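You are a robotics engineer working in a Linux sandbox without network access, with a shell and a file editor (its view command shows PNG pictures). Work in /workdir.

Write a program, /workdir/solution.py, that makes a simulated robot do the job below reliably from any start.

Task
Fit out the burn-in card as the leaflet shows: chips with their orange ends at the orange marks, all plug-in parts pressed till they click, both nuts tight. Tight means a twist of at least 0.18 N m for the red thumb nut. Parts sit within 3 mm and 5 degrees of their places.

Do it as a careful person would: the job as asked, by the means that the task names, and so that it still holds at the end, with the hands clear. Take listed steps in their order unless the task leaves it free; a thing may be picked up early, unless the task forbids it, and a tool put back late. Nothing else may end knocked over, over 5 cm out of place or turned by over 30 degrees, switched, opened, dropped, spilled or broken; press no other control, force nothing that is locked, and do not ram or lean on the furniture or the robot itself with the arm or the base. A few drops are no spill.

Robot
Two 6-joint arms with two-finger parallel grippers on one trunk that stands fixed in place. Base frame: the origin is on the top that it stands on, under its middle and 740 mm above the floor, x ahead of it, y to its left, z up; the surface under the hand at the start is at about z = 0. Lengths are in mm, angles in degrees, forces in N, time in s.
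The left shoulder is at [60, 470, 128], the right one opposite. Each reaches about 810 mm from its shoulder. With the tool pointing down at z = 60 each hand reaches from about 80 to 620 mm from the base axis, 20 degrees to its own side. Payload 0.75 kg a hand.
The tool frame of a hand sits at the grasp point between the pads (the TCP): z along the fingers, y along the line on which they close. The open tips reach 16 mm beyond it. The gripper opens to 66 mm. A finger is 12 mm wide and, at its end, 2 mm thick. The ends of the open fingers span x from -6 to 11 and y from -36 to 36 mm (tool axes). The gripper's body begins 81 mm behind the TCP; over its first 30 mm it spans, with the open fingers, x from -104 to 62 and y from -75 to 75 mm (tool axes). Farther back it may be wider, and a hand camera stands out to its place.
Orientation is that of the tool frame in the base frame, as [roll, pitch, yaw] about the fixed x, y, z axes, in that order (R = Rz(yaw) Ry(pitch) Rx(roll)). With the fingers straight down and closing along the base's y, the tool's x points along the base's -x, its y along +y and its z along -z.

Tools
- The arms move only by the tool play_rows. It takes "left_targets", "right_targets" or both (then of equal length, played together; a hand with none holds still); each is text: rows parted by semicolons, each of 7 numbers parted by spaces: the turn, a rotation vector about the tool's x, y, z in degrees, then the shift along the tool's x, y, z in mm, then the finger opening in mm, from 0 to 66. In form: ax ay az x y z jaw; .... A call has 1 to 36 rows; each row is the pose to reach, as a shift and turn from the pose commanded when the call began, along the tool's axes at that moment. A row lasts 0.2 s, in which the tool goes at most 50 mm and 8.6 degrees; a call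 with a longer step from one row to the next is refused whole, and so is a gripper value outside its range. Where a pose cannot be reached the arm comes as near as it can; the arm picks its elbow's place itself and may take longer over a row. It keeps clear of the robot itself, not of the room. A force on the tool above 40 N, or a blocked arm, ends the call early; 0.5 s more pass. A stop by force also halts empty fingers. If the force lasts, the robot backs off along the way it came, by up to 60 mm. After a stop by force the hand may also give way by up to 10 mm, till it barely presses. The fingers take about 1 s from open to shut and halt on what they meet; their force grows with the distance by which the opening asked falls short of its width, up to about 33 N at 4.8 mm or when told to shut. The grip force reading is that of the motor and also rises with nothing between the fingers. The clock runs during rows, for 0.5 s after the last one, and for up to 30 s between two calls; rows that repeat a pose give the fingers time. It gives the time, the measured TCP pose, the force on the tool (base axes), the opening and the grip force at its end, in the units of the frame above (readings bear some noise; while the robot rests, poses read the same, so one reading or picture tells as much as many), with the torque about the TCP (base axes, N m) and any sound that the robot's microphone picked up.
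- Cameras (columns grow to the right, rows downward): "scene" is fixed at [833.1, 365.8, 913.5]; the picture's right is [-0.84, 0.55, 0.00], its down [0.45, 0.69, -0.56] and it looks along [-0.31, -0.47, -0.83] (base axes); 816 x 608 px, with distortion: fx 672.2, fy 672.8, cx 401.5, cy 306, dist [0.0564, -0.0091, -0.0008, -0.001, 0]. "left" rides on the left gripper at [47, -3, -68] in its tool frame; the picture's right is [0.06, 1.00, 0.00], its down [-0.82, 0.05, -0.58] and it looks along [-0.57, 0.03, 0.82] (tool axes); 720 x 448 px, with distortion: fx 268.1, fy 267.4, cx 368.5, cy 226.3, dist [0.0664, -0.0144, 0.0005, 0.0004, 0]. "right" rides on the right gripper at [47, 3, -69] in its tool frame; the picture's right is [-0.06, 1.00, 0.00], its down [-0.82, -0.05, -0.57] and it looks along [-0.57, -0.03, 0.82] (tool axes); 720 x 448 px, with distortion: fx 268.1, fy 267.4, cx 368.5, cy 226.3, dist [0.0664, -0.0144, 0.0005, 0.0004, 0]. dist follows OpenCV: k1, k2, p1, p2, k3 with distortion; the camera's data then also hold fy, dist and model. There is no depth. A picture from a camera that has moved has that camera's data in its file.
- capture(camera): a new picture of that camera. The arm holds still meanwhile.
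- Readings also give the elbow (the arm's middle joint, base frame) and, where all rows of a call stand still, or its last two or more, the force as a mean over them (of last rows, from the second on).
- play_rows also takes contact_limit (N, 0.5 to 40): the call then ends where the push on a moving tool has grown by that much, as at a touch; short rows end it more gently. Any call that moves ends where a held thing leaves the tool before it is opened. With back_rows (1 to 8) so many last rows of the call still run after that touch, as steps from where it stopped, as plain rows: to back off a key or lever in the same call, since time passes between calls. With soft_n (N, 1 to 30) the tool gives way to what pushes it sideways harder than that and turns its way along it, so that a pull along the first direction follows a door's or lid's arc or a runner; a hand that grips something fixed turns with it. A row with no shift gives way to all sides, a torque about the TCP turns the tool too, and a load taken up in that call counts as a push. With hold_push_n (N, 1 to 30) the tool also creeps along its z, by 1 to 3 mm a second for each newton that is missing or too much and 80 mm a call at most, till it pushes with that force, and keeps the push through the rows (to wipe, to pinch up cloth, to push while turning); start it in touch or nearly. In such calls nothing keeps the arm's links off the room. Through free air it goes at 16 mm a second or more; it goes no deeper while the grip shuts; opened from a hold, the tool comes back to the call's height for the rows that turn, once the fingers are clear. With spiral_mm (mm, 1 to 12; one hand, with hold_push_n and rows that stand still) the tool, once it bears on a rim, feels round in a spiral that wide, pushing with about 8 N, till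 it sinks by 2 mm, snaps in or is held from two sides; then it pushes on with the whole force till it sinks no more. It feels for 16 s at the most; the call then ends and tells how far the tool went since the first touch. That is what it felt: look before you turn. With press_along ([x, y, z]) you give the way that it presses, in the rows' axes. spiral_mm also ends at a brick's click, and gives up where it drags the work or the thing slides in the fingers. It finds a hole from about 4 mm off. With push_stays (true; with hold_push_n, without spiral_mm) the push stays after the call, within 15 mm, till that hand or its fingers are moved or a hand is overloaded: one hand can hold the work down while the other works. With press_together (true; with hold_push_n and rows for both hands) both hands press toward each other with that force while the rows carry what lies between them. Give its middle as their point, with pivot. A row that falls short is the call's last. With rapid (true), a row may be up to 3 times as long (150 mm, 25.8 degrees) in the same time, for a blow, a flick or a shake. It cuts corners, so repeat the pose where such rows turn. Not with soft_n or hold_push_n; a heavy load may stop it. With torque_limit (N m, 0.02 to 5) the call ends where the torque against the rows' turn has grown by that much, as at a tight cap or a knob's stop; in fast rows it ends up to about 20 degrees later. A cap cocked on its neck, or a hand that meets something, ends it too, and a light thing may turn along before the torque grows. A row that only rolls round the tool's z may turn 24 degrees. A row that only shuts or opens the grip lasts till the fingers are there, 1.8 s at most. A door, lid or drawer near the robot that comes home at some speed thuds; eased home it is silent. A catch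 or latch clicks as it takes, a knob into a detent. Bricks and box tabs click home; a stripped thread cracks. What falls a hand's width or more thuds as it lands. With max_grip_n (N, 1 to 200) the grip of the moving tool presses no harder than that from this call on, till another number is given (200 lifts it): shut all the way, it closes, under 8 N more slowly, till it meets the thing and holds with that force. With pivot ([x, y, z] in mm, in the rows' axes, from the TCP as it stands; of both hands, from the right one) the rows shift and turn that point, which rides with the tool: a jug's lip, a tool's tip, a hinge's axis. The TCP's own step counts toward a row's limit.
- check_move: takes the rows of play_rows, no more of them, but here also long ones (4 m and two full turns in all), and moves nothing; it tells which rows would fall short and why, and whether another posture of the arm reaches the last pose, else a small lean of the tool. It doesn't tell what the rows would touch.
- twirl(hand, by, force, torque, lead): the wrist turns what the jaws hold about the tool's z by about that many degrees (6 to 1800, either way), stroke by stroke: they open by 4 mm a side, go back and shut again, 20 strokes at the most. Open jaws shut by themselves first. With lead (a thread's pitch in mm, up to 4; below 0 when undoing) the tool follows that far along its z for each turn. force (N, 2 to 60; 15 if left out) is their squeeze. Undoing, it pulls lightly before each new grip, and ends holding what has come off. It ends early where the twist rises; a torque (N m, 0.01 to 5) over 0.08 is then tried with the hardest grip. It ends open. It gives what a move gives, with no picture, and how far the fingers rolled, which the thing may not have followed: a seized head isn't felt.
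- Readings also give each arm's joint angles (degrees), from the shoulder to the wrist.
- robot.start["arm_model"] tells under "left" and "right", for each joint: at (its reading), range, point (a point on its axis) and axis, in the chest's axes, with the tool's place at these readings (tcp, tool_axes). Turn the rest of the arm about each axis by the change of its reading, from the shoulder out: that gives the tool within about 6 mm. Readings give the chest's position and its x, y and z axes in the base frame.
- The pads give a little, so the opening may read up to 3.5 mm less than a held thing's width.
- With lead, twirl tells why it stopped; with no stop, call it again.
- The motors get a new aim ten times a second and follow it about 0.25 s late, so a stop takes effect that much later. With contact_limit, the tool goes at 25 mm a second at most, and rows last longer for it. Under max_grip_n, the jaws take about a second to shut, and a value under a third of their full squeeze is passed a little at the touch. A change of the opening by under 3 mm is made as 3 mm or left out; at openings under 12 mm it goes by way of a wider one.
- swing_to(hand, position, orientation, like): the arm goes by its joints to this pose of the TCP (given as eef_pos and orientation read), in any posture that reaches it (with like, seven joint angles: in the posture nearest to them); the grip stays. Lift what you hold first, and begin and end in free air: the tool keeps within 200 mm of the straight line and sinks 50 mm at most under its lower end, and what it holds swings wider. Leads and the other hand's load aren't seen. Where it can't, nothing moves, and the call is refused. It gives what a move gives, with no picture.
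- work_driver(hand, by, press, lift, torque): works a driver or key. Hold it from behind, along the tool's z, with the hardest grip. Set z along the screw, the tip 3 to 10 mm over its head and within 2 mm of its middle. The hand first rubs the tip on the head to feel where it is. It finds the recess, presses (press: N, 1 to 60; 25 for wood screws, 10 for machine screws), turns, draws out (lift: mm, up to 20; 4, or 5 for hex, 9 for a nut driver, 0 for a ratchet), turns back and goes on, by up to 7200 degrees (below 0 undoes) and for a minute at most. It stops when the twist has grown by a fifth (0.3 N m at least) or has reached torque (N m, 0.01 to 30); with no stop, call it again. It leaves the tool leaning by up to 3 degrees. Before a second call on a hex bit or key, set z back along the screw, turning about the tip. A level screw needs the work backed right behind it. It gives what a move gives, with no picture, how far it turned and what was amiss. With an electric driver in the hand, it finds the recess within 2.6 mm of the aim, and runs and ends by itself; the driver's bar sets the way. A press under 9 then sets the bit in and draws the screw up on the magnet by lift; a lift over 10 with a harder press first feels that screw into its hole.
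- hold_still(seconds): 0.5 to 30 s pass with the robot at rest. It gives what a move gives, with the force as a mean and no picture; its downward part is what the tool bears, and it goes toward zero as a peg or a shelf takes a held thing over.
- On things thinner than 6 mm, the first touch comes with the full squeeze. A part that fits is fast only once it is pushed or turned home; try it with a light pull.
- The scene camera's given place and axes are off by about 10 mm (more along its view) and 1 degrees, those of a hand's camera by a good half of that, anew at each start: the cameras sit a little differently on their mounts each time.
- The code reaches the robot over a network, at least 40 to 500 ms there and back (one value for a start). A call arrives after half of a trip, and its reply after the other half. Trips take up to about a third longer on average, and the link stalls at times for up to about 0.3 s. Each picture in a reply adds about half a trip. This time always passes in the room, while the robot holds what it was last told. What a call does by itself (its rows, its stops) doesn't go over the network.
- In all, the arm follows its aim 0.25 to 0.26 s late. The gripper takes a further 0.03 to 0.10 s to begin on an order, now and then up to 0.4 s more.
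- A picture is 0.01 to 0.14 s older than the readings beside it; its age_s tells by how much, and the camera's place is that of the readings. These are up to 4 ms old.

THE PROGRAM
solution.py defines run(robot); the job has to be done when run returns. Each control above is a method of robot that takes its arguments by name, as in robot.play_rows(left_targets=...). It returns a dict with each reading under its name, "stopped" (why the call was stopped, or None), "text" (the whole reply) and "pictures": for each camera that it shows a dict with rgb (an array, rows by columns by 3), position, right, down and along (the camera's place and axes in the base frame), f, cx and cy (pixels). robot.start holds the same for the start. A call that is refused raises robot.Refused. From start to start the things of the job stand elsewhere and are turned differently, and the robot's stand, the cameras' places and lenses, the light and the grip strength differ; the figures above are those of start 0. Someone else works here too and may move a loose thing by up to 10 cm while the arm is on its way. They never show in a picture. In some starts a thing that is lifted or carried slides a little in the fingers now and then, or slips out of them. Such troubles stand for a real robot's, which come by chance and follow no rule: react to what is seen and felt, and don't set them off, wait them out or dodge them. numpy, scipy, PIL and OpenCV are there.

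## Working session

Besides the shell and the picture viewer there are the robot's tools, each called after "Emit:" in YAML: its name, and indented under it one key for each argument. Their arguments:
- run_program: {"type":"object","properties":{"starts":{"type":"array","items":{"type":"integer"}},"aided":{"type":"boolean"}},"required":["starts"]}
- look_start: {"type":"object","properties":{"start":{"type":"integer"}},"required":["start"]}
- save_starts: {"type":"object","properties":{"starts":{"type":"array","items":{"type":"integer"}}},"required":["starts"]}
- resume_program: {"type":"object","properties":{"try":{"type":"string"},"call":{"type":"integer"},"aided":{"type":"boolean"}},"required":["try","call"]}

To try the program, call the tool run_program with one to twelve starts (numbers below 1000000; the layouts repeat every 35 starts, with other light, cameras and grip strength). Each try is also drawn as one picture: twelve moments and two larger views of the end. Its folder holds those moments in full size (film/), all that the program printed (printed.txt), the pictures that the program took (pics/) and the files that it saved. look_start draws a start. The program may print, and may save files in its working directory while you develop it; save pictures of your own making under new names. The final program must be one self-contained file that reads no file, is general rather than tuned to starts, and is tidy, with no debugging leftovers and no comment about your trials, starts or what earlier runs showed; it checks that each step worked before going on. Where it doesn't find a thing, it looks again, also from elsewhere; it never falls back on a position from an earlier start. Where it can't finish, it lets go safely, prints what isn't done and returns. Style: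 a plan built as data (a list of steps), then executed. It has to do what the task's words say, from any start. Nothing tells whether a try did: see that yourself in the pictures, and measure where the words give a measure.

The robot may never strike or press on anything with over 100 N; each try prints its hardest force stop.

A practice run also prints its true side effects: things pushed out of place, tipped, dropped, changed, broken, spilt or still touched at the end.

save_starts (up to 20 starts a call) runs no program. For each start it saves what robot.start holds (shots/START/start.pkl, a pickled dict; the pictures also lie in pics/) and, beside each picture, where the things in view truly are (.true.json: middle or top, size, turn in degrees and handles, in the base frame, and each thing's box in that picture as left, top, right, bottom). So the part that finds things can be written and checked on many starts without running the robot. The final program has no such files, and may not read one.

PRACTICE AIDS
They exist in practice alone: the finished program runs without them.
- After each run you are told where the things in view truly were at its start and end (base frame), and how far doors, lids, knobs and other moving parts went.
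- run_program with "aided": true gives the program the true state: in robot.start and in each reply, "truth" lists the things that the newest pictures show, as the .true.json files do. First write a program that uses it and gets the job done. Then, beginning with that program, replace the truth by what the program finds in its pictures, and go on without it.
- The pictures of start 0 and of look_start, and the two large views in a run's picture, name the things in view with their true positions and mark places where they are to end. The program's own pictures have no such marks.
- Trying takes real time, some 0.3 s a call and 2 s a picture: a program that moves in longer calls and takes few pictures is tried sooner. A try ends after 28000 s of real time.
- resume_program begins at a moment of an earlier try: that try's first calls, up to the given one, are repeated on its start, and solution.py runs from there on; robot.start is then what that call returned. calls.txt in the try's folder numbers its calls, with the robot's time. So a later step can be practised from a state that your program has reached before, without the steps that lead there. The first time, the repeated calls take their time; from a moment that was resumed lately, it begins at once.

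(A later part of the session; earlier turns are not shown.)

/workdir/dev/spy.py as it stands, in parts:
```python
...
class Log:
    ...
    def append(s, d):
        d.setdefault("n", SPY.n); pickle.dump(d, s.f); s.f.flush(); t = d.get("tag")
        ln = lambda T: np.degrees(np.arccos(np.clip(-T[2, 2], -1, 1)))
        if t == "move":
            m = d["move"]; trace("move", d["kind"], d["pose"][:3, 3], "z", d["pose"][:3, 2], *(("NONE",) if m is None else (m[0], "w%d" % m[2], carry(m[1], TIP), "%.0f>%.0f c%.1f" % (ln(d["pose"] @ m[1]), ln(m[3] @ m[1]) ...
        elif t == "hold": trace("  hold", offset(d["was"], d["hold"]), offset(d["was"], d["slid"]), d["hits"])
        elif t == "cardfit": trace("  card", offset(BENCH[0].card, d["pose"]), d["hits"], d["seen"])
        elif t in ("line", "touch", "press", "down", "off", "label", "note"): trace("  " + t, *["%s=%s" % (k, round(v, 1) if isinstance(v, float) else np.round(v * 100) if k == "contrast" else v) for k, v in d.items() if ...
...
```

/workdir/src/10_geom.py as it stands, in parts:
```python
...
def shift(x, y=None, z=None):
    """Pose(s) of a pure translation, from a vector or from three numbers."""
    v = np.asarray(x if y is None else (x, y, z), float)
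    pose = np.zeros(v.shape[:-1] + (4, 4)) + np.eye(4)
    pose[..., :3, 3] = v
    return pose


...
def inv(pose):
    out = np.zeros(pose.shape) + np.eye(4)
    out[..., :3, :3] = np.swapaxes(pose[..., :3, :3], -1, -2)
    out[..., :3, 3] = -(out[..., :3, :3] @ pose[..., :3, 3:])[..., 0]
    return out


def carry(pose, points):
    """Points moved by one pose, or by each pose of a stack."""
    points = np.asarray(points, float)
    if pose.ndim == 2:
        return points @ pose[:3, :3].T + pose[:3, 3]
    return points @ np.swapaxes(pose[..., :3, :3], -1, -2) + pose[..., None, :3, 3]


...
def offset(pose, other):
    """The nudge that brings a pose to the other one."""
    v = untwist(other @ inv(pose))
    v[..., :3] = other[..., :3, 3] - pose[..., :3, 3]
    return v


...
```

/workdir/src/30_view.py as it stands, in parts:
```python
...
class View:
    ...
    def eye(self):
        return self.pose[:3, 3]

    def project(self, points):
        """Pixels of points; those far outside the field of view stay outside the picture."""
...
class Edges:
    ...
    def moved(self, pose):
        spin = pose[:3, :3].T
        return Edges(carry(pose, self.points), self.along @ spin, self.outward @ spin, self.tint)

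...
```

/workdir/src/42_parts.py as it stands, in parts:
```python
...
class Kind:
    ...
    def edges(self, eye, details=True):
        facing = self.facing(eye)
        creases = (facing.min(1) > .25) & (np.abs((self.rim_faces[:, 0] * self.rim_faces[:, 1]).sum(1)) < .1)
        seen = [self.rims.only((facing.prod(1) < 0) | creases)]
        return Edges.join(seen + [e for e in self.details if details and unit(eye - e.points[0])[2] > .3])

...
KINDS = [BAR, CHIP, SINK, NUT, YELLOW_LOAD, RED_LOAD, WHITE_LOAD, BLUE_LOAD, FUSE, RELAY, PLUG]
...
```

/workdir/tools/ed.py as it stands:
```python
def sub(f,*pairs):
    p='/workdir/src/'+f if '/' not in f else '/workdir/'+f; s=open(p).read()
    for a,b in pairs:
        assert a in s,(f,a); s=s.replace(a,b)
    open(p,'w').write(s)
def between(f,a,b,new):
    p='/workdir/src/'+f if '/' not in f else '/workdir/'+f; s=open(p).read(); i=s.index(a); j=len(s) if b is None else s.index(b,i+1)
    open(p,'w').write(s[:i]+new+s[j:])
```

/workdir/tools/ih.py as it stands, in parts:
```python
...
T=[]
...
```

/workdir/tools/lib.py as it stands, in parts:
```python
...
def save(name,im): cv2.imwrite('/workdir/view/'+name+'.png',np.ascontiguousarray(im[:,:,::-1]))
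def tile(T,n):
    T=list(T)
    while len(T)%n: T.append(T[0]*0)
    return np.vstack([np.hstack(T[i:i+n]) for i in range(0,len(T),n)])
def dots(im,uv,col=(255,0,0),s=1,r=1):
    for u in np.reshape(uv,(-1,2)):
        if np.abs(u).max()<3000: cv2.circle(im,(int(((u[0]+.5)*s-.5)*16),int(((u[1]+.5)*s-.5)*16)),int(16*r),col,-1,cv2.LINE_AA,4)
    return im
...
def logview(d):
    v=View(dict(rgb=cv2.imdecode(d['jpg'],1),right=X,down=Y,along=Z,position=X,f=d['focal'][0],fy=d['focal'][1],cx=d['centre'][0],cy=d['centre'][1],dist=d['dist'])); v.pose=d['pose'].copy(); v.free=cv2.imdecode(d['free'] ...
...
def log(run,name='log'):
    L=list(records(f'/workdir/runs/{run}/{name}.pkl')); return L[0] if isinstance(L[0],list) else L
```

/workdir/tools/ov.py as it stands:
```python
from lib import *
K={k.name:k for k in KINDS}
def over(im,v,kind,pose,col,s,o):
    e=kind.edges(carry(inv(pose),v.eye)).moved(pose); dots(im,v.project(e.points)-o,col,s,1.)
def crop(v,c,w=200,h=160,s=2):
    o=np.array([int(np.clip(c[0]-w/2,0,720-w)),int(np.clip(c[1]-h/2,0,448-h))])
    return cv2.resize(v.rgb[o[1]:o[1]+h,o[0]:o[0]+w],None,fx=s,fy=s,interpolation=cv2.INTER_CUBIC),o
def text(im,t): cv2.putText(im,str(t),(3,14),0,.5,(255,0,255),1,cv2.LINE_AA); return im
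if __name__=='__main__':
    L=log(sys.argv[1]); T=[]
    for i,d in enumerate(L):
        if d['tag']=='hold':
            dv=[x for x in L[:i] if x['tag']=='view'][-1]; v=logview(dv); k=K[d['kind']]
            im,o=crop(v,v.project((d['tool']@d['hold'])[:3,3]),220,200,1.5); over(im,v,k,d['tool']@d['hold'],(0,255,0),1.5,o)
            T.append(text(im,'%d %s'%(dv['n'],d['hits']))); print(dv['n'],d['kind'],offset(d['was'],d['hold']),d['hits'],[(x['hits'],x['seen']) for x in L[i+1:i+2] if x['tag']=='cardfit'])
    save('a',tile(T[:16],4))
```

View /workdir/view/a.png

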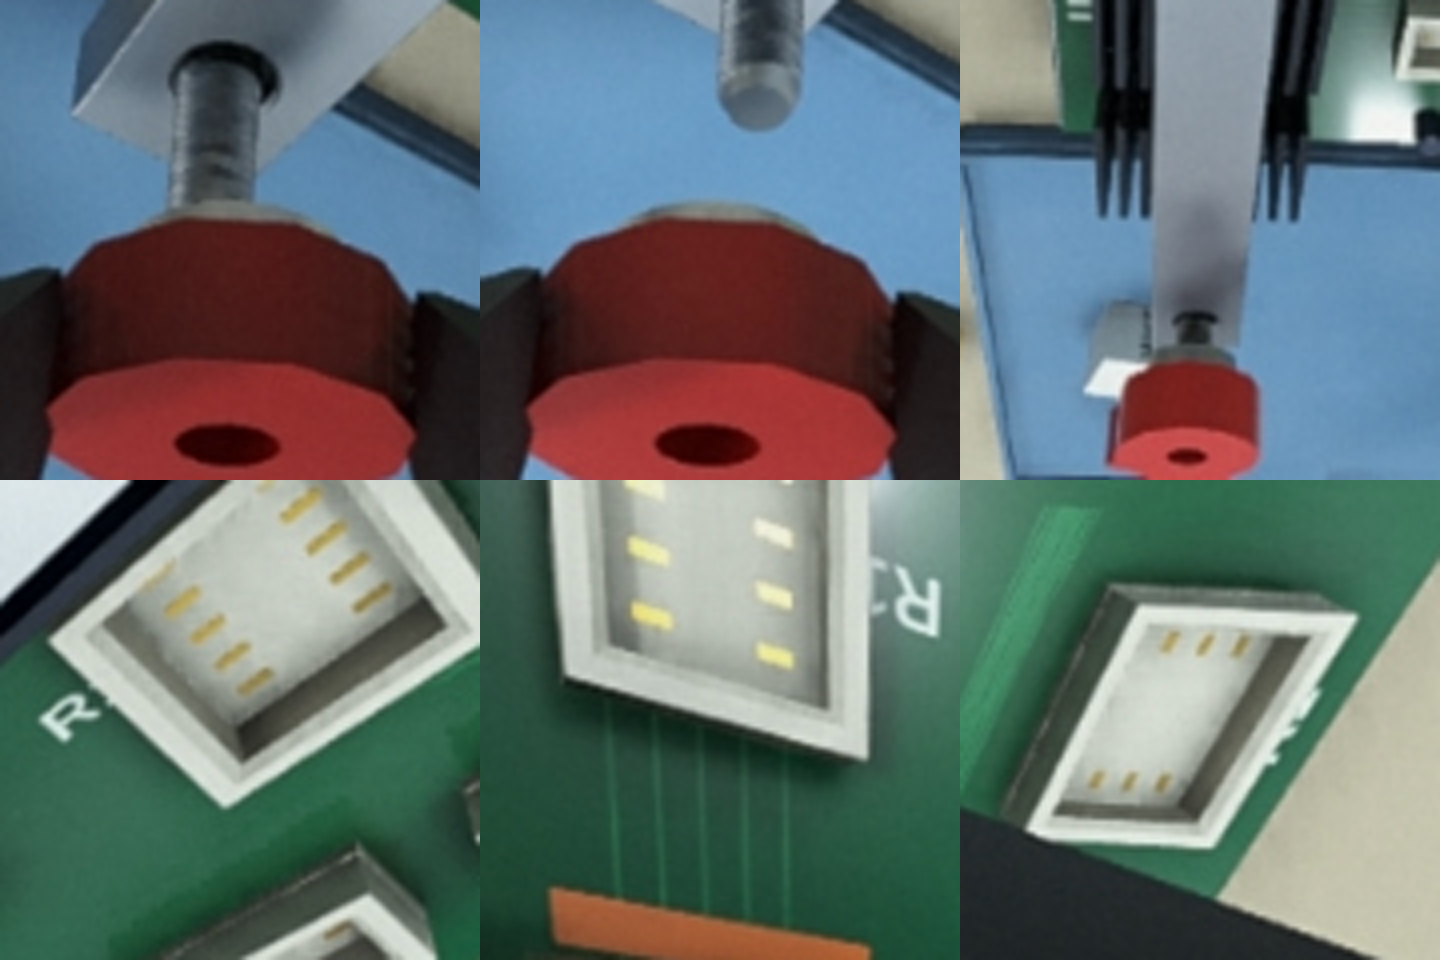

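```bash
cd /workdir && grep -v "TEXT play_rows \['stopped\|STOP\|label\|  card" runs/012_start4/trace.txt | cut -c1-140 | sed 's/  */ /g' | grep -v "force=8\|force=19" | head -130
```

```text
0 0s == find the card
5 8s == calibrate left arm
24 51s == calibrate right arm
44 93s == find the parts
65 139s == chip at U1
69 144s move chip [ 426. -346.7 13.4] z [0. 0.1 1. ] right w34 [0. 0. 0.] 5>0 c0.5 final
78 157s hold [ 0.9 0.1 -0.8 -0.1 -0.7 0. ] [ 1. 0.1 -1.1 -0. -1.4 -0.1] [(37, 71), (38, 71)]
78 157s line error=[ 2.5 -0.7 -16.7 -0.5 -0.1 -0.2]
80 159s hold [ 0.9 0.1 -0.8 -0.3 -0.6 -0. ] [ 0.9 0.1 -0.9 -0.3 -0.7 -0.1] [(39, 71), (42, 71)]
80 159s line error=[-1.1 -0.8 -0.2 0.2 -0.2 -0.1]
86 167s touch left=5.7 rim=5.2 error=[ 0.7 0.5 5.7 -0.2 0.4 -0.2]
88 170s press force=14 strayed=[-0.6 -1.2 -4. ] read=[ 1.5 1.2 24.4] left=[ 0.1 -0.7 1.7] heard=
90 173s press force=23 strayed=[-0.6 -1.2 -4. ] read=[-2.2 -2.7 31.3] left=[ 0.1 -0.7 1.7] heard=
91 175s press force=27 strayed=[-0.6 -1.2 -4.1] read=[ 4.5 3.5 37.9] left=[ 0.1 -0.7 1.6] heard=
92 176s MISHAP the right arm was stopped: stopped in row 5 (right hand): the force on the tool passed its limit at 40 N (the readings are fr
92 176s == recover
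96 180s hold [ 1.1 0. -1.1 -0.4 0.3 -0. ] [ 1.1 0. -1.2 -0.5 0.7 0.1] [(46, 71), (47, 71)]
100 185s hold [ 0.7 0.4 -0. -0.1 -1. -0.2] [ 0.7 0.4 -0.1 0.1 -2.5 -0.4] [(39, 71), (42, 71)]
104 191s down error=[ 1.3 1.7 -2. 0.2 0.2 0.1] left=2.0
107 195s == chip at U1
109 197s move chip [ 320.6 -137.5 6. ] z [-0. -0. 1.] right w34 [0. 0. 0.] 0>0 c0.6 final
111 199s MISHAP a part is not where it was
111 199s == recover
114 203s == chip at U1
116 206s move chip [ 320.3 -140.2 6. ] z [0. 0. 1.] right w34 [0. 0. 0.] 0>0 c0.6 final
127 221s hold [ 0.8 0. -1. -0.4 -0.6 0.2] [ 0.8 0. -1. -0.5 -0.7 0.2] [(52, 71), (52, 71)]
127 221s line error=[ 0.2 -0.3 -17.3 -0.4 -0.1 0.1]
129 223s hold [ 0.9 0. -1.3 -0.6 -0.5 0.1] [ 0.9 0. -1.4 -0.6 -0.6 0.1] [(52, 71), (53, 71)]
129 223s line error=[ 0.7 0. 1.1 -0.2 -0.1 -0.2]
135 231s touch left=4.6 rim=5.2 error=[ 0.5 -0.1 4.6 0.1 0.3 -0. ]
137 234s press force=14 strayed=[-1.2 -0.7 -2.5] read=[-2. -2.5 18. ] left=[-0.7 -0.8 2.1] heard=
139 238s press force=23 strayed=[-1.2 -0.7 -2.5] read=[ 2.8 2.1 31.9] left=[-0.7 -0.8 2.1] heard=
140 239s press force=27 strayed=[-1.2 -0.7 -2.5] read=[ 0.7 0.1 36.3] left=[-0.7 -0.8 2.1] heard=
141 241s MISHAP the right arm was stopped: stopped in row 5 (right hand): the force on the tool passed its limit at 40 N (the readings are f
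141 241s == recover
145 245s hold [ 0.7 -0. -0.8 -0.3 -0.8 0.1] [ 0.7 -0.1 -0.9 -0.4 -1. 0. ] [(50, 71), (51, 71)]
149 249s hold [ 0.3 0.3 -0.2 0.1 0.3 -0.1] [ 0.3 0.3 -0.2 0.1 0.4 -0.2] [(42, 71), (40, 71)]
152 254s down error=[-0.6 0.7 -2.2 -0. 0.2 -0.6] left=1.8
155 258s == chip at U1
157 260s move chip [ 319.3 -139. 6. ] z [ 0. -0. 1.] right w34 [0. 0. 0.] 0>0 c0.6 final
167 273s hold [ 0.7 0.3 -0.6 0.4 -0.9 0.1] [ 0.8 -0. -1.2 -0.1 3.1 -0.1] [(48, 71), (46, 71)]
167 273s line error=[ 0.2 0. -16.1 -0.8 0.5 0.1]
169 275s hold [ 1. -0. -1.4 -0.5 -0.7 -0.2] [ 1. 0. -1.5 -0.5 -0.9 -0.2] [(53, 71), (53, 71)]
169 275s line error=[-0.9 0.1 1.8 0.2 -1. -0.3]
172 278s hold [ 1. -0. -1.4 -0.6 -0.9 -0.1] [ 1. -0. -1.4 -0.6 -1.1 -0.2] [(52, 71), (53, 71)]
172 278s line error=[-1. -0.7 0. -0.1 0.1 -0.1]
178 286s touch left=5.5 rim=5.2 error=[ 0.9 0.4 5.5 0.3 -0.1 -0. ]
180 290s press force=14 strayed=[ 0. -0.1 -0.3] read=[ 4. 2.4 22.6] left=[1. 0.2 5.2] heard=
182 293s press force=23 strayed=[ 0. -0.2 -0.3] read=[-1.4 -3.6 27.1] left=[1. 0.1 5.2] heard=
183 294s press force=27 strayed=[ 0. -0.2 -0.3] read=[-0.4 -1.4 34.3] left=[1. 0.1 5.2] heard=
184 296s MISHAP the right arm was stopped: stopped in row 5 (right hand): the force on the tool passed its limit at 40 N (the readings are f
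184 296s == recover
188 300s hold [ 0.7 0.3 -0.4 0.2 -0.9 0. ] [ 0.7 -0. -1.1 -0.2 3.8 0.2] [(41, 71), (45, 71)]
192 304s hold [ 0.4 0.3 -0.2 0.2 0.4 -0.2] [ 0.7 0. -1.3 -0.5 0.3 -0.1] [(40, 71), (43, 71)]
196 310s down error=[-0.7 -0.6 -2.3 -0.6 0.5 -0.5] left=1.8
199 314s == chip at U2
201 316s move chip [ 319. -140.3 6. ] z [ 0. -0. 1.] right w26 [0. 0. 0.] 0>0 c0.6 final
210 329s hold [ 0. 0.3 0.8 -0. -0.4 -0. ] [ 0. 0.3 0.8 0. -0.8 -0. ] [(37, 69), (37, 62)]
210 329s line error=[ 0.4 0.3 -12.9 0.3 0.3 0.3]
212 330s hold [ 0.1 0.3 0.5 0.1 -0.9 -0.2] [ 0.1 0.3 0.4 0.1 -1.3 -0.2] [(37, 69), (36, 69)]
212 330s line error=[ 0.3 -0.3 -0.4 0.2 0.4 -0.4]
218 339s touch left=3.7 rim=5.2 error=[ 0.9 0. 3.7 0.1 -0.5 0.1]
220 342s press force=14 strayed=[-0.9 -0.1 -3. ] read=[ 3.3 4.9 19.7] left=[-0. -0. 0.7] heard=
222 345s press force=23 strayed=[-0.9 -0.1 -3.1] read=[ 7.8 8.3 34.4] left=[-0.1 -0.1 0.7] heard=
223 346s press force=27 strayed=[-0.9 -0.1 -3.2] read=[ 5.4 5.2 36.8] left=[-0. -0.1 0.6] heard=
224 347s MISHAP the right arm was stopped: stopped in row 3 (right hand): the force on the tool passed its limit at 40 N (the readings are f
224 347s == recover
228 352s hold [-0.2 0.4 0.2 0.1 -1. 0.1] [-0.1 0.3 0.4 -0. -2.7 0. ] [(36, 69), (37, 62)]
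232 356s hold [-0.4 0.3 0.3 0. -0.2 -0.1] [ 0.3 -0.3 -1.2 0. 1.5 -0.2] [(38, 69), (39, 69)]
236 363s down error=[ 0.2 0. -1.4 -0.5 -0.1 -0. ] left=2.6
239 367s == chip at U2
241 369s move chip [ 320.1 -138.6 6. ] z [-0. -0. 1.] right w26 [0. 0. 0.] 0>0 c0.6 final
252 384s hold [ 0.4 0.5 -1.5 0. 0.2 -0.3] [ 3.8 -0.3 -4.8 0.1 -10. 0.5] [(32, 69), (32, 62)]
252 384s line error=[ -0.2 0.1 -17.3 0.3 -0.1 -0.5]
254 385s hold [ 0.3 0.4 -1.5 -0. 0.5 -0.2] [ 3.8 -0.3 -4.9 0.2 -11.1 0.4] [(25, 69), (38, 62)]
254 385s line error=[ 2.4 1.3 -1.4 0.1 11.2 0.7]
257 388s hold [-0.2 0.1 0.5 0. 0.2 0.2] [-0.7 0.2 0.8 -0.1 5.8 -0.1] [(35, 62), (40, 62)]
257 388s line error=[-1.7 -0.2 0.7 -0. 0.1 0.3]
263 397s touch left=6.0 rim=5.2 error=[-0.3 -0.2 6. -0.1 0.5 -0.2]
265 400s press force=14 strayed=[ 0.1 -0.1 -0.3] read=[-5.4 -3.5 23.9] left=[-0.1 -0.3 5.7] heard=
267 403s press force=23 strayed=[ 0.4 -0.2 -0.3] read=[-13.9 -10.5 33.6] left=[ 0.2 -0.4 5.7] heard=
268 404s MISHAP the right arm was stopped: stopped in row 5 (right hand): the force on the tool passed its limit at 41 N (the readings are f
268 404s == recover
272 409s hold [-0.1 -0. 0.6 0. 0.1 0.4] [-1.3 0.5 2.4 -0.1 11.1 -0.4] [(27, 62), (39, 62)]
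276 413s hold [-0.2 0.1 0.2 0.1 -0.4 0.1] [-0.1 0.1 0.1 0.1 -0.6 0.2] [(36, 62), (36, 62)]
279 418s down error=[ 0.1 0.8 -2.9 0.1 0.1 -0.3] left=1.2
282 422s == chip at U2
284 423s move chip [ 320.7 -138.8 6. ] z [-0. 0. 1.] right w34 [0. 0. 0.] 0>0 c0.6 final
297 441s hold [ 0.6 0. -0.2 -0.1 -0.6 -0.4] [ 0.6 0. -0.2 -0.1 -0.7 -0.5] [(54, 71), (55, 71)]
297 441s line error=[ -0.2 -0.5 -15.8 -0.2 0.1 -0.8]
299 443s hold [ 0.7 0.1 -0.6 0.1 -0.3 -0.2] [ 0.7 0.1 -0.7 0.1 -0.3 -0.2] [(51, 71), (51, 71)]
299 443s line error=[-0.5 -0.1 0.2 0.2 0.3 0.3]
305 451s touch left=4.6 rim=5.2 error=[ 0.6 -0.1 4.6 -0.1 0.1 0.4]
307 454s press force=14 strayed=[-0.4 -0.3 -0.4] read=[-1.2 -1.3 21.1] left=[ 0.2 -0.4 4.2] heard=
308 456s TEXT play_rows ['heard: snap']
309 457s TEXT play_rows ['heard: pop']
310 458s TEXT play_rows ['heard: snap']
311 460s == chip at U3
313 463s move chip [ 481.5 -426.7 14. ] z [-0. 0. 1.] right w26 [0. 0. 0.] 0>0 c0.6 final
322 476s hold [ 0.3 0.2 -0.6 -0. 0.2 0.1] [ 1.3 -0.3 -0.7 0.1 -9.9 0.3] [(34, 69), (40, 62)]
322 476s line error=[ 2.3 -5.3 -17.3 0. -0.1 -0.3]
324 478s hold [ 0.2 0.2 -0.6 -0. 0.6 -0.1] [ 1. -0.1 -0.7 0.1 -6.7 0.1] [(37, 69), (41, 62)]
324 478s line error=[-0.5 0.1 0.1 0.6 -0.5 -0.6]
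330 487s touch left=4.2 rim=5.2 error=[ 0.2 -0.6 4.2 -0.7 0.5 0.1]
332 490s press force=14 strayed=[-0. -0. -0.1] read=[ 4.6 5.8 20.6] left=[ 0.2 -0.6 4.1] heard=
334 493s press force=23 strayed=[-0. -0.1 -0.1] read=[-6.6 -7.8 26.2] left=[ 0.2 -0.6 4.1] heard=
335 495s press force=27 strayed=[-0.1 -0.1 -0.1] read=[ 0. 0.5 33.7] left=[ 0.1 -0.6 4.1] heard=
336 496s MISHAP the right arm was stopped: stopped in row 5 (right hand): the force on the tool passed its limit at 40 N (the readings are f
336 496s == recover
340 500s hold [ 0.2 0.3 0. -0. 0. 0.3] [ 0.6 0.1 0.1 -0.1 -5. 0.2] [(37, 69), (41, 62)]
344 504s hold [0. 0.2 1.5 0. 0. 0.2] [-0. 0.2 1.5 0. -0. 0.2] [(42, 69), (43, 69)]
348 511s down error=[-0.7 -0.6 -2.7 -0.2 0.3 -0.2] left=1.3
351 515s == chip at U3
353 516s move chip [321.1 -70.3 6. ] z [-0. 0. 1.] right w26 [0. 0. 0.] 0>0 c0.6 final
363 528s hold [ 1.1 0.4 -1.3 -0.1 -0.9 -0.4] [ 2.9 -0.2 -6.1 -0.3 1.5 -0.1] [(23, 68), (38, 69)]
363 528s line error=[ 3.5 -0.2 -21.1 -0.3 -1.5 0.1]
365 530s hold [-0. 0. -0. -0.2 0.9 0. ] [ 0.1 -0.1 -0.2 -0.3 1.3 -0. ] [(38, 69), (41, 69)]
365 530s line error=[ 0.2 0.8 1.7 0.1 -1.1 -0.2]
368 533s hold [-0.1 0. -0. -0. 0.8 0.2] [-0. 0. -0.1 -0. 1.4 0.1] [(36, 69), (37, 69)]
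368 533s line error=[ 0.7 -0.3 1.6 -0.1 0. -0.2]
371 536s hold [-0.2 0.1 0.2 0.1 0.7 0.1] [-0.1 0.1 0. -0. 1.1 0. ] [(37, 69), (37, 69)]
371 536s line error=[-1.1 -0.3 0.8 0.1 0. -0.1]
377 545s touch left=7.0 rim=5.2 error=[ 0.5 -0. 7. 0.4 0.7 -0.4]
379 548s press force=14 strayed=[-0. 0. -0.1] read=[ 7.4 7.6 22.4] left=[ 0.5 -0. 6.9] heard=
381 551s press force=23 strayed=[-0.1 -0. -0.1] read=[-10. -12.7 25.1] left=[ 0.5 -0. 6.9] heard=
382 552s MISHAP the right arm was stopped: stopped in row 5 (right hand): the force on the tool passed its limit at 40 N (the readings are f
382 552s == recover
386 556s hold [-0. -0.3 0. -0.2 0.4 -0.2] [-0. -0.3 0.1 -0.2 0.7 -0.2] [(38, 69), (38, 69)]
386 556s MISHAP there is nowhere to set the chip down
386 556s == recover
```

```bash
cd /workdir && grep "MISHAP\|==\|move\|touch\|snap'\|off \|down" runs/012_start0/trace.txt | cut -c1-140 | sed 's/  */ /g' | grep -v "== recover" | head -150
```

```text
0 0s == find the card
5 9s == calibrate left arm
24 53s == calibrate right arm
44 104s == find the parts
61 137s == chip at U1
64 160s move chip [ 581.5 -371.6 14. ] z [-0. -0. 1.] right w34 [0. 0. 0.] 0>0 c0.6 final
84 195s touch left=4.0 rim=5.2 error=[-0.3 0.3 4. -0.2 0. 0.1]
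90 205s MISHAP the right arm was stopped: stopped in row 5 (right hand): the force on the tool passed its limit at 40 N (the readings are fr
102 224s down error=[ 0.8 1. -2. -0.3 -0.1 0. ] left=2.0
105 228s == chip at U1
109 233s move chip [ 306.8 -250. 7.2] z [0.1 0. 1. ] right w34 [0. 0. 0.] 5>0 c0.5 final
126 260s touch left=5.4 rim=5.2 error=[ 0.8 1.3 5.4 0.8 -0.1 -0.2]
131 270s MISHAP the right arm was stopped: stopped in row 5 (right hand): the force on the tool passed its limit at 40 N (the readings are f
142 285s down error=[ 2.3 1.1 -0.7 0.1 -0.1 -0.2] left=3.3
145 290s == chip at U1
147 292s move chip [ 308.9 -247.8 6. ] z [-0. -0. 1.] right w34 [0. 0. 0.] 0>0 c0.6 final
170 323s MISHAP the chip does not line up with its place
179 337s down error=[ 1.7 -0.2 -0.9 -0.2 -0.1 -0.3] left=3.1
182 342s == chip at U1
186 347s move chip [ 307.8 -247.9 9. ] z [-0.1 -0.1 1. ] right w34 [ 0. -3. 0.] 9>0 c0.7 final
205 381s touch left=4.2 rim=5.2 error=[ 0.2 2. 4.2 0.2 -0.3 0. ]
209 388s TEXT play_rows ['heard: snap']
212 393s == chip at U2
214 396s move chip [ 547.8 -453.1 14. ] z [0. 0. 1.] right w34 [0. 0. 0.] 0>0 c0.6 final
234 431s touch left=3.6 rim=5.2 error=[-0.4 0.4 3.6 0.5 0.2 0.2]
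249 454s touch left=2.4 rim=5.2 error=[ 0.5 0.5 2.4 0.1 0.2 -0.1]
262 475s touch left=4.7 rim=5.2 error=[0.1 0.4 4.7 0.3 0.3 0.1]
268 485s MISHAP the right arm was stopped: stopped in row 3 (right hand): the force on the tool passed its limit at 40 N (the readings are f
279 501s down error=[ 1. 2.1 -1.5 0.5 -0.5 -0.2] left=2.5
282 507s == chip at U2
284 508s move chip [ 314.5 -176.9 6. ] z [-0. -0. 1.] right w34 [0. 0. 0.] 0>0 c0.6 final
304 539s touch left=3.9 rim=5.2 error=[ 0.6 0.9 3.9 -0.1 -0.2 0.2]
310 549s MISHAP the right arm was stopped: stopped in row 3 (right hand): the force on the tool passed its limit at 42 N (the readings are f
321 565s down error=[ 0.4 1.9 -1.1 0.2 -0.1 0.2] left=2.9
324 571s == chip at U2
328 576s move chip [ 313.7 -177.8 6. ] z [0. 0. 1.] right w34 [0. 0. 0.] 0>0 c0.6 final
349 609s touch left=4.0 rim=5.2 error=[ 0.2 1.2 4. 0.9 -0.2 0.1]
355 619s MISHAP the right arm was stopped: stopped in row 5 (right hand): the force on the tool passed its limit at 40 N (the readings are f
366 636s down error=[-0.9 0.8 -2. -0. 0.4 -0. ] left=2.1
369 641s == chip at U2
373 646s move chip [ 311.8 -179.5 7.4] z [0.1 0.1 1. ] right w34 [0. 0. 0.] 5>0 c0.5 final
391 673s touch left=3.2 rim=5.2 error=[0.4 0.4 3.2 0.4 0.3 0.3]
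397 683s MISHAP the right arm was stopped: stopped in row 3 (right hand): the force on the tool passed its limit at 41 N (the readings are f
408 701s down error=[ 0.7 0.2 -0.8 -0.1 0.5 0. ] left=3.2
411 706s == chip at U3
413 708s move chip [ 314.7 -179.7 6. ] z [-0. 0. 1.] right w34 [0. 0. 0.] 0>0 c0.6 final
437 744s touch left=3.9 rim=5.2 error=[ 0.4 0.6 3.9 -0.3 -0. -0.1]
443 755s TEXT play_rows ['heard: snap']
446 760s == chip at U4
448 764s move chip [ 418.2 -510.5 14. ] z [0. 0. 1.] right w34 [0. 0. 0.] 0>0 c0.6 final
473 803s touch left=4.6 rim=5.2 error=[-0.1 -0.1 4.6 -0.7 0.2 -0.1]
477 810s TEXT play_rows ['heard: snap']
480 815s == heat sink at the top of U1
484 821s move heat sink [ 485.5 -361.2 22. ] z [-0. 0. 1.] right w44 [-0. 0. 0.] 0>0 c0.1 final
503 852s touch left=-2.3 rim=0 error=[ 0.5 -0.8 -2.3 -0.7 0.3 0.2]
507 857s off error=None
507 857s MISHAP the heat sink does not sit right
508 860s == heat sink at the top of U1
512 865s move heat sink [ 411.4 -241. 46.5] z [0. 0. 1.] right w44 [0. 0. 0.] 0>0 c0.1 final
529 892s touch left=-2.9 rim=0 error=[-1. 0. -2.9 -0.6 0.5 0.2]
533 896s off error=[-0.4 -0.2 -3. -0.4 0.3 -1.2]
533 896s MISHAP the heat sink does not sit right
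534 899s == heat sink at the top of U1
536 901s move heat sink [ 411.8 -241.3 47. ] z [0. 0. 1.] right w44 [-0. 0. 0.] 0>0 c0.1 final
553 927s touch left=-2.6 rim=0 error=[ 0.6 0.9 -2.6 0.4 0.4 -0.5]
557 932s off error=[ 0.2 1.1 -0.8 -0.2 0.7 -0.8]
557 932s == heat sink at the top of U2
559 935s move heat sink [ 633.5 -431. 22. ] z [-0. 0. 1.] right w44 [0. 3. 2.] 15>15 c0.2 final
578 973s touch left=-3.1 rim=0 error=[ 0.5 -0.1 -3.1 -0.5 0.4 0.2]
582 978s off error=[-0.6 -0.5 -0.2 0.1 -0.1 -0.1]
582 978s == heat sink at the top of U3
584 981s move heat sink [ 505.2 -510.8 22. ] z [-0. 0. 1.] right w44 [-0. 0. 0.] 0>0 c0.1 final
602 1011s touch left=-3.6 rim=0 error=[-0.5 0.3 -3.6 -0.3 0.7 0.2]
606 1016s off error=[-0.2 0.3 -2.4 0.3 0.5 -3.5]
606 1016s MISHAP the heat sink does not sit right
607 1019s == heat sink at the top of U3
611 1024s move heat sink [ 413.4 -140. 48.9] z [0. 0. 1.] right w44 [0. 0. 0.] 0>0 c0.1 final
629 1052s touch left=-3.2 rim=0 error=[-0.8 1.1 -3.2 -0.6 0.8 -0. ]
633 1056s off error=[-0.5 1. -3.7 0.5 0.3 -0.3]
633 1056s MISHAP the heat sink does not sit right
634 1059s == heat sink at the top of U3
638 1065s move heat sink [ 412.8 -140.3 48.7] z [0.1 0. 1. ] right w44 [-0. 0. 0.] 5>0 c0.1 final
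652 1086s touch left=-0.4 rim=0 error=[-0.1 0.4 -0.4 0.7 0.1 0.1]
656 1092s off error=[ 0.1 0.4 -3.9 0.4 0.1 0.4]
656 1092s MISHAP the heat sink does not sit right
657 1095s == heat sink at the top of U3
661 1100s move heat sink [ 413.4 -139.7 48.8] z [ 0.1 -0. 1. ] right w44 [0. 0. 0.] 4>0 c0.1 final
663 1103s MISHAP a part is not where it was
675 1128s == heat sink at the top of U4
678 1136s move heat sink [ 601.3 -563.6 22. ] z [0. 0. 1.] right w44 [-0. 0. 0.] 0>0 c0.1 final
699 1171s touch left=-4.1 rim=0 error=[ 0.2 0.7 -4.1 -0.3 0.4 -0.3]
703 1175s off error=[-0.3 0.1 -3. -0. 0.2 -2.9]
703 1175s MISHAP the heat sink does not sit right
713 1200s == heat sink at the top of U4
718 1214s MISHAP a part is not where it was
733 1249s == heat sink at the top of U4
733 1249s MISHAP the heat sink is not to be found
742 1273s == heat sink at the top of U4
742 1273s MISHAP the heat sink is not to be found
753 1300s == clamp bar at the studs
757 1306s move clamp bar [376.9 144.2 17.1] z [-0. 0. 1.] left w20 [ 0. -0. 0.] 15>15 c2.4 [328. -62. 5.]
761 1315s MISHAP the fingers met something beside the clamp bar
774 1347s == clamp bar at the studs
779 1359s move clamp bar [377.2 145.2 16.3] z [-0. 0. 1.] left w20 [ 0. -0. 0.] 15>15 c2.4 [328. -62. 5.]
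796 1391s down error=[ 0.2 -1. -3.1 -0.1 0.8 0.3] left=0.9
803 1404s move clamp bar [327.7 -56.6 5.3] z [-0. -0. 1.] right w20 [ 0. 0. -3.] 1>0 c0.4 final
826 1444s touch left=-0.0 rim=26.5 tilt=0.3 error=[-0.5 -0.5 20.4 -0.5 0.7 -0.1]
827 1447s touch left=0 rim=26.5 error=[ 0.5 0.9 1.9 0.2 -0.2 -0.1]
831 1452s off error=None
831 1452s MISHAP the clamp bar does not sit right
845 1481s == clamp bar at the studs
850 1492s MISHAP the clamp bar is not where it was
867 1525s == clamp bar at the studs
867 1525s MISHAP the clamp bar is not to be found
868 1531s == end
```

```bash
cd /workdir/tools && cat > hb.py <<'E'
from lib import *
import collections
NAMES={'chip':'chip carrier','thumb nut':'red thumb nut','fuse holder':'orange fuse holder'}
for run in sys.argv[1:]:
    L=log(run); V={d['n']:d for d in L if d.get('tag')=='view'}; out=collections.defaultdict(list); out2=collections.defaultdict(list)
    for i,d in enumerate(L):
        if d.get('tag') in('hold','measure') and d['n'] in V:
            v=V[d['n']]; P=d['tool']@d['hold'] if d['tag']=='hold' else d['pose']
            if d['kind']=='chip': P=P@shift(0,0,1.5)
            t=[np.array(x['centre']) for x in v['truth'] or [] if d['kind'].split()[-1] in x['name']]
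            if t:
                e=min((P[:3,3]-c for c in t),key=np.linalg.norm)
                if np.linalg.norm(e)<8:
                    cf=[x for x in L[i+1:i+2] if x.get('tag')=='cardfit']
                    (out if d['tag']=='hold' else out2)[d['kind'],v['side'],'card' if cf or (d['tag']=='measure' and P[2,3]>28) else 'else'].append(e)
    for name,o in (('hold',out),('seen',out2)):
        for k,e in o.items(): print(run[-7:],name,k,len(e),np.mean(e,0).round(1),np.std(e,0).round(1))
E
python3 hb.py 012_start19 012_start4 012_start0; cat ../dev/e1.py | head -40
```

```text
start19 hold ('chip', 'right', 'card') 1 [2.2 5.9 3.2] [0. 0. 0.]
start19 hold ('heat sink', 'right', 'card') 5 [2.4 5.5 2.9] [1.6 0.8 1.1]
start19 seen ('heat sink', 'right', 'card') 5 [0.8 5.9 2. ] [1.1 0.6 2.4]
start19 seen ('heat sink', 'left', 'card') 7 [ 0.9  5.3 -0.8] [2.  0.6 1.6]
_start0 hold ('chip', 'right', 'card') 2 [-6.7  1.1 -1.2] [0.1 0.5 0.3]
_start0 hold ('clamp bar', 'left', 'else') 1 [-4.6  4.  -3.4] [0. 0. 0.]
_start0 seen ('heat sink', 'right', 'card') 4 [-6.3  3.4 -0. ] [0.2 1.  1.2]
_start0 seen ('clamp bar', 'left', 'else') 2 [-2.8  3.5 -4.3] [0.  0.1 0.1]
def run(robot):
    import os; robot = Spy(robot); t0 = time.time(); print(os.cpu_count(), os.getpid(), os.uname().nodename)
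    try:
        b = Bench(robot); b.clear_view(); b.take_bearings()
        b.calibrate("left"); b.calibrate("right"); search(b); print("missing", [k.name for k in b.missing()], robot.t)
        for kind, name, seat_ in [GOALS[k] for k in (1, 5, 11, 12, 15)]:
            for attempt in range(4):
                try:
                    part = [p for p in b.parts if p.kind is kind and not p.fitted][0]
                    inspect(b, part); sp = b.space(part)
                    m = plan_move(list(b.arms.values()), sp, sp, part, b.card @ seat_, b.spots(part))
                    ln = lambda T: np.degrees(np.arccos(np.clip(-T[2, 2], -1, 1)))
                    print(kind.name, name, part.pose[:3, 3], part.pose[:3, 2], m.arm.side, m.width, "%.0f>%.0f c%.1f" % (ln(part.pose @ m.grasp), ln(m.place @ m.grasp), m.cost), m.final, robot.t, robot.n)
                    pick(b, part, m); arm = m.arm; print("   width", arm.width)
                    if not m.final: set_down(b, arm, m.place); continue
                    s = inv(b.card) @ m.place
                    tool = line_up(b, arm, s, {CHIP: 8.5, SINK: 4}.get(kind, 11.5)); foot = foot_of(arm)
                    arm.glide(tool, 3, free=False); print("   down", carry(arm.tool, foot) - carry(tool, foot), arm.force)
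                    for F in (3, 6, 10) + (15, 20, 25) * (kind not in (CHIP, SINK)):
                        ok = arm.press(tool, F, foot); print("   F", F, carry(arm.tool, foot) - carry(tool, foot), arm.force)
                        if not ok or "click" in arm.text: break
                    v = arm.capture(); sight_hold(b, arm, v); c = sight_card(b, arm, v); print("   seen", offset(c @ s, arm.tool @ arm.hold))
                    let_go(b, arm, m.place); part.fitted = True
                    v = arm.capture(); p = measure(b, part, v, (2, 2, 4, 3, 3, 3)); c = sight_card(b, arm, v); print("   after", p is not None and offset(c @ s, p))
                    break
                except Mishap as e:
                    print("MISHAP", e, robot.n)
                    if b.active.part: raise
                    b.active.glide(shift(0, 0, 30) @ b.active.tool); search(b, e.place) if b.missing() else 0
        b.use(None)
    except Exception:
        traceback.print_exc(file=__import__("sys").stdout)
    print("calls", robot.n, "sim", robot.t, "real", time.time() - t0, "cpu", time.process_time()); dump()
```

```bash
cd /workdir/tools && python3 - <<'E'
from ed import *
sub('tools/hb.py',("    for i,d in enumerate(L):","    R=[d for d in L if d.get('tag')=='room'][0]; C=shift(np.array([x['centre'] for x in R['truth'] if 'card' in x['name']][0])*(1,1,0))@inv(R['card']); print(offset(np.eye(4),inv(C)),R['card'][:3,3])\n    for i,d in enumerate(L):"),
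("            if d['kind']=='chip'","            P=C@P\n            if d['kind']=='chip'"),("<8:","<7:"),("if d.get('tag') in('hold','measure')","if d['n']<int(os.environ.get('N',99999)) and d.get('tag') in('hold','measure')"))
E
N=1150 python3 hb.py 012_start19 012_start4 012_start0
```

```text
[  2.92 -50.13  -0.     0.     0.     1.03] [428.21 -62.48   0.  ]
start19 hold ('chip', 'right', 'card') 20 [ 0.2  0.8 -1.7] [0.3 0.4 0.5]
start19 hold ('chip', 'right', 'else') 6 [ 0.2  0.8 -1.7] [0.6 0.3 0.5]
start19 hold ('heat sink', 'right', 'card') 33 [-0.1  0.8 -2. ] [0.4 0.6 1.1]
start19 hold ('heat sink', 'right', 'else') 7 [-0.2  0.6 -1.5] [0.3 0.5 1.1]
start19 hold ('heat sink', 'left', 'card') 2 [-0.2 -0.2 -2.2] [0.2 0.4 0.2]
start19 hold ('clamp bar', 'left', 'card') 7 [ 0.  -0.4 -2.4] [0.3 0.2 0.3]
start19 hold ('clamp bar', 'left', 'else') 2 [ 0.   0.2 -1.9] [0.2 0.1 0.1]
start19 hold ('clamp bar', 'right', 'card') 4 [-0.1  0.6 -1.7] [0.3 0.1 0.5]
start19 hold ('clamp bar', 'right', 'else') 2 [ 0.1  0.5 -1.5] [0.5 0.1 0.2]
start19 hold ('thumb nut', 'left', 'card') 6 [ 0.6 -1.4 -0.9] [0.4 0.2 0.3]
start19 hold ('thumb nut', 'left', 'else') 2 [-0.2 -1.1 -0.5] [0.4 0.1 0.2]
start19 hold ('yellow load module', 'right', 'else') 4 [-0.8  0.2 -1.5] [0.4 1.5 0.5]
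start19 hold ('yellow load module', 'right', 'card') 3 [ 0.   0.2 -1.4] [0.2 0.2 0.1]
start19 hold ('red load module', 'right', 'card') 2 [-0.5  0.  -0.3] [0.1 0.2 0.2]
start19 seen ('chip', 'right', 'else') 18 [-0.2 -0.  -2.9] [1.2 1.  1. ]
start19 seen ('heat sink', 'right', 'else') 22 [-0.5 -0.  -2.6] [1.  0.9 0.8]
start19 seen ('white load module', 'right', 'else') 7 [-0.6  0.1 -1.2] [1.  1.1 0.5]
start19 seen ('heat sink', 'right', 'card') 11 [-0.3  0.7  0.1] [0.8 0.8 3.5]
start19 seen ('red load module', 'right', 'else') 7 [-0.2 -0.1 -2.2] [0.9 0.6 0.6]
start19 seen ('heat sink', 'left', 'card') 10 [-0.  -0.  -1.4] [0.6 1.  1.6]
start19 seen ('fuse holder', 'left', 'else') 3 [ 0.1 -1.2  0.2] [0.4 0.8 4.3]
start19 seen ('clamp bar', 'left', 'else') 1 [-0.1 -1.6 -3.3] [0. 0. 0.]
start19 seen ('clamp bar', 'left', 'card') 1 [1.4 0.3 3.6] [0. 0. 0.]
start19 seen ('clamp bar', 'right', 'card') 2 [ 0.5  0.  -0.2] [0.3 0.4 2.4]
start19 seen ('shorting plug', 'left', 'else') 1 [ 0.8 -1.  -2.5] [0. 0. 0.]
start19 seen ('thumb nut', 'left', 'else') 2 [ 0.2 -1.  -0.4] [0.1 0.  0.4]
start19 seen ('thumb nut', 'left', 'card') 1 [-1.  -3.1 -4.9] [0. 0. 0.]
start19 seen ('relay', 'left', 'else') 1 [ 2.8  0.4 -0.7] [0. 0. 0.]
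start19 seen ('yellow load module', 'right', 'else') 7 [-0.6  0.3 -1.3] [1.  0.6 0.5]
start19 seen ('blue load module', 'right', 'else') 3 [-2.5  1.8 -2.5] [1.3 0.4 0.3]
[-16.74 -25.08  -0.     0.     0.     0.35] [458.68 -92.17   0.  ]
_start4 hold ('chip', 'right', 'card') 20 [ 0.6 -0.5 -2. ] [1.  0.7 1.3]
_start4 hold ('chip', 'right', 'else') 22 [ 0.3 -0.8 -1.3] [0.5 0.9 1. ]
_start4 seen ('chip', 'right', 'else') 20 [ 1.1 -0.3 -3.1] [0.6 1.  1.4]
_start4 seen ('heat sink', 'right', 'else') 3 [ 2.8  0.3 -2.6] [1.5 0.2 0.2]
[-5.26  9.54 -0.    0.    0.   -0.57] [ 468.02 -165.17    0.  ]
_start0 hold ('chip', 'right', 'card') 30 [-0.2  0.2 -1.4] [0.3 1.6 0.3]
_start0 hold ('chip', 'right', 'else') 14 [-0.1  0.3 -2. ] [0.5 0.4 0.4]
_start0 hold ('heat sink', 'right', 'card') 17 [-0.5 -0.1 -1.8] [0.4 0.4 0.4]
_start0 hold ('clamp bar', 'left', 'else') 1 [ 1.4 -2.3 -3.4] [0. 0. 0.]
_start0 hold ('clamp bar', 'right', 'card') 2 [-0.1  0.2 -1.7] [0.1 0.1 0.3]
_start0 hold ('clamp bar', 'right', 'else') 1 [-0.5  0.4 -1.2] [0. 0. 0.]
_start0 seen ('chip', 'right', 'else') 28 [-0.4  0.5 -2.7] [0.9 1.5 0.8]
_start0 seen ('heat sink', 'right', 'else') 12 [-0.6 -0.5 -2. ] [0.6 0.8 0.4]
_start0 seen ('yellow load module', 'right', 'else') 2 [-0.7 -0.4 -0.6] [0.  0.4 0.5]
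_start0 seen ('heat sink', 'right', 'card') 21 [-0.3 -0.4 -0.4] [0.6 1.  1.5]
_start0 seen ('clamp bar', 'left', 'else') 2 [ 1.1 -2.2 -4.3] [0.  0.1 0.1]
_start0 seen ('clamp bar', 'right', 'else') 1 [ 0.2  0.6 -2.2] [0. 0. 0.]
_start0 seen ('clamp bar', 'right', 'card') 1 [-0.4 -0.4 -3.1] [0. 0. 0.]
```

```bash
cd /workdir/tools && cat ih.py; cat > ih2.py <<'E'
from lib import *
K={k.name:k for k in KINDS}; T=[]
for a in sys.argv[1:]:
    run,n=a.split(':'); L=log(run); v=[d for d in L if d.get('tag')=='view' and d['n']==int(n)][0]; h=[d for d in L if d.get('tag')=='hold' and d['n']==int(n)][0]
    view=logview(v); P=h['tool']@h['hold']; k=K[h['kind']]; c=view.project(P[:3,3]).astype(int); x0,y0=c[0]-75,c[1]-70; s=3.2
    im=cv2.resize((255*(view.rgb[y0:y0+130,x0:x0+150]/255.)**.55).astype(np.uint8),None,fx=s,fy=s,interpolation=cv2.INTER_CUBIC)
    e=k.edges(carry(inv(P),view.eye)).moved(P); dots(im,view.project(e.points)-(x0,y0),(0,255,255),s,1.3); T.append(im)
save('a',tile(T,3))
E
python3 ih2.py 012_start19:79 012_start19:168 012_start19:286 012_start4:129 012_start4:212 012_start4:368 012_start4:254 012_start19:314 012_start0:78
```

```text
from ov import *
T=[]
for run in sys.argv[1:]:
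    L=log(run)
    for d in L:
        if d['tag']=='view' and d['held']:
            if d['who'].startswith('brin'): h0=d['held'][1]
            v=logview(d); v=v.unmasked(v.pose); k=K[d['held'][0]]; tool=d['tool']
            axes=np.kron(np.eye(2),tool[:3,:3]); out=[]
            for sp in ([.7,.5,.7,.5,.6,.5],[3,.6,3,.7,5,.7]):
                f=fit_part([v],k,tool@h0,axes@np.diag(sp)**2@axes.T,(5,3,2)); out.append(f)
            print(d['n'],k.name[:5],*['%s %d/%d'%(offset(h0,inv(tool)@f.pose).round(1),f.hits,f.seen) for f in out])
            if d['who'].startswith('brin') or len(T)<0:
                im,o=crop(v,v.project((tool@h0)[:3,3])-(0,10),180,180,2); over(im,v,k,out[0].pose,(0,255,0),2,o); T.append(text(im,d['n']))
save('a',tile(T,4))
```

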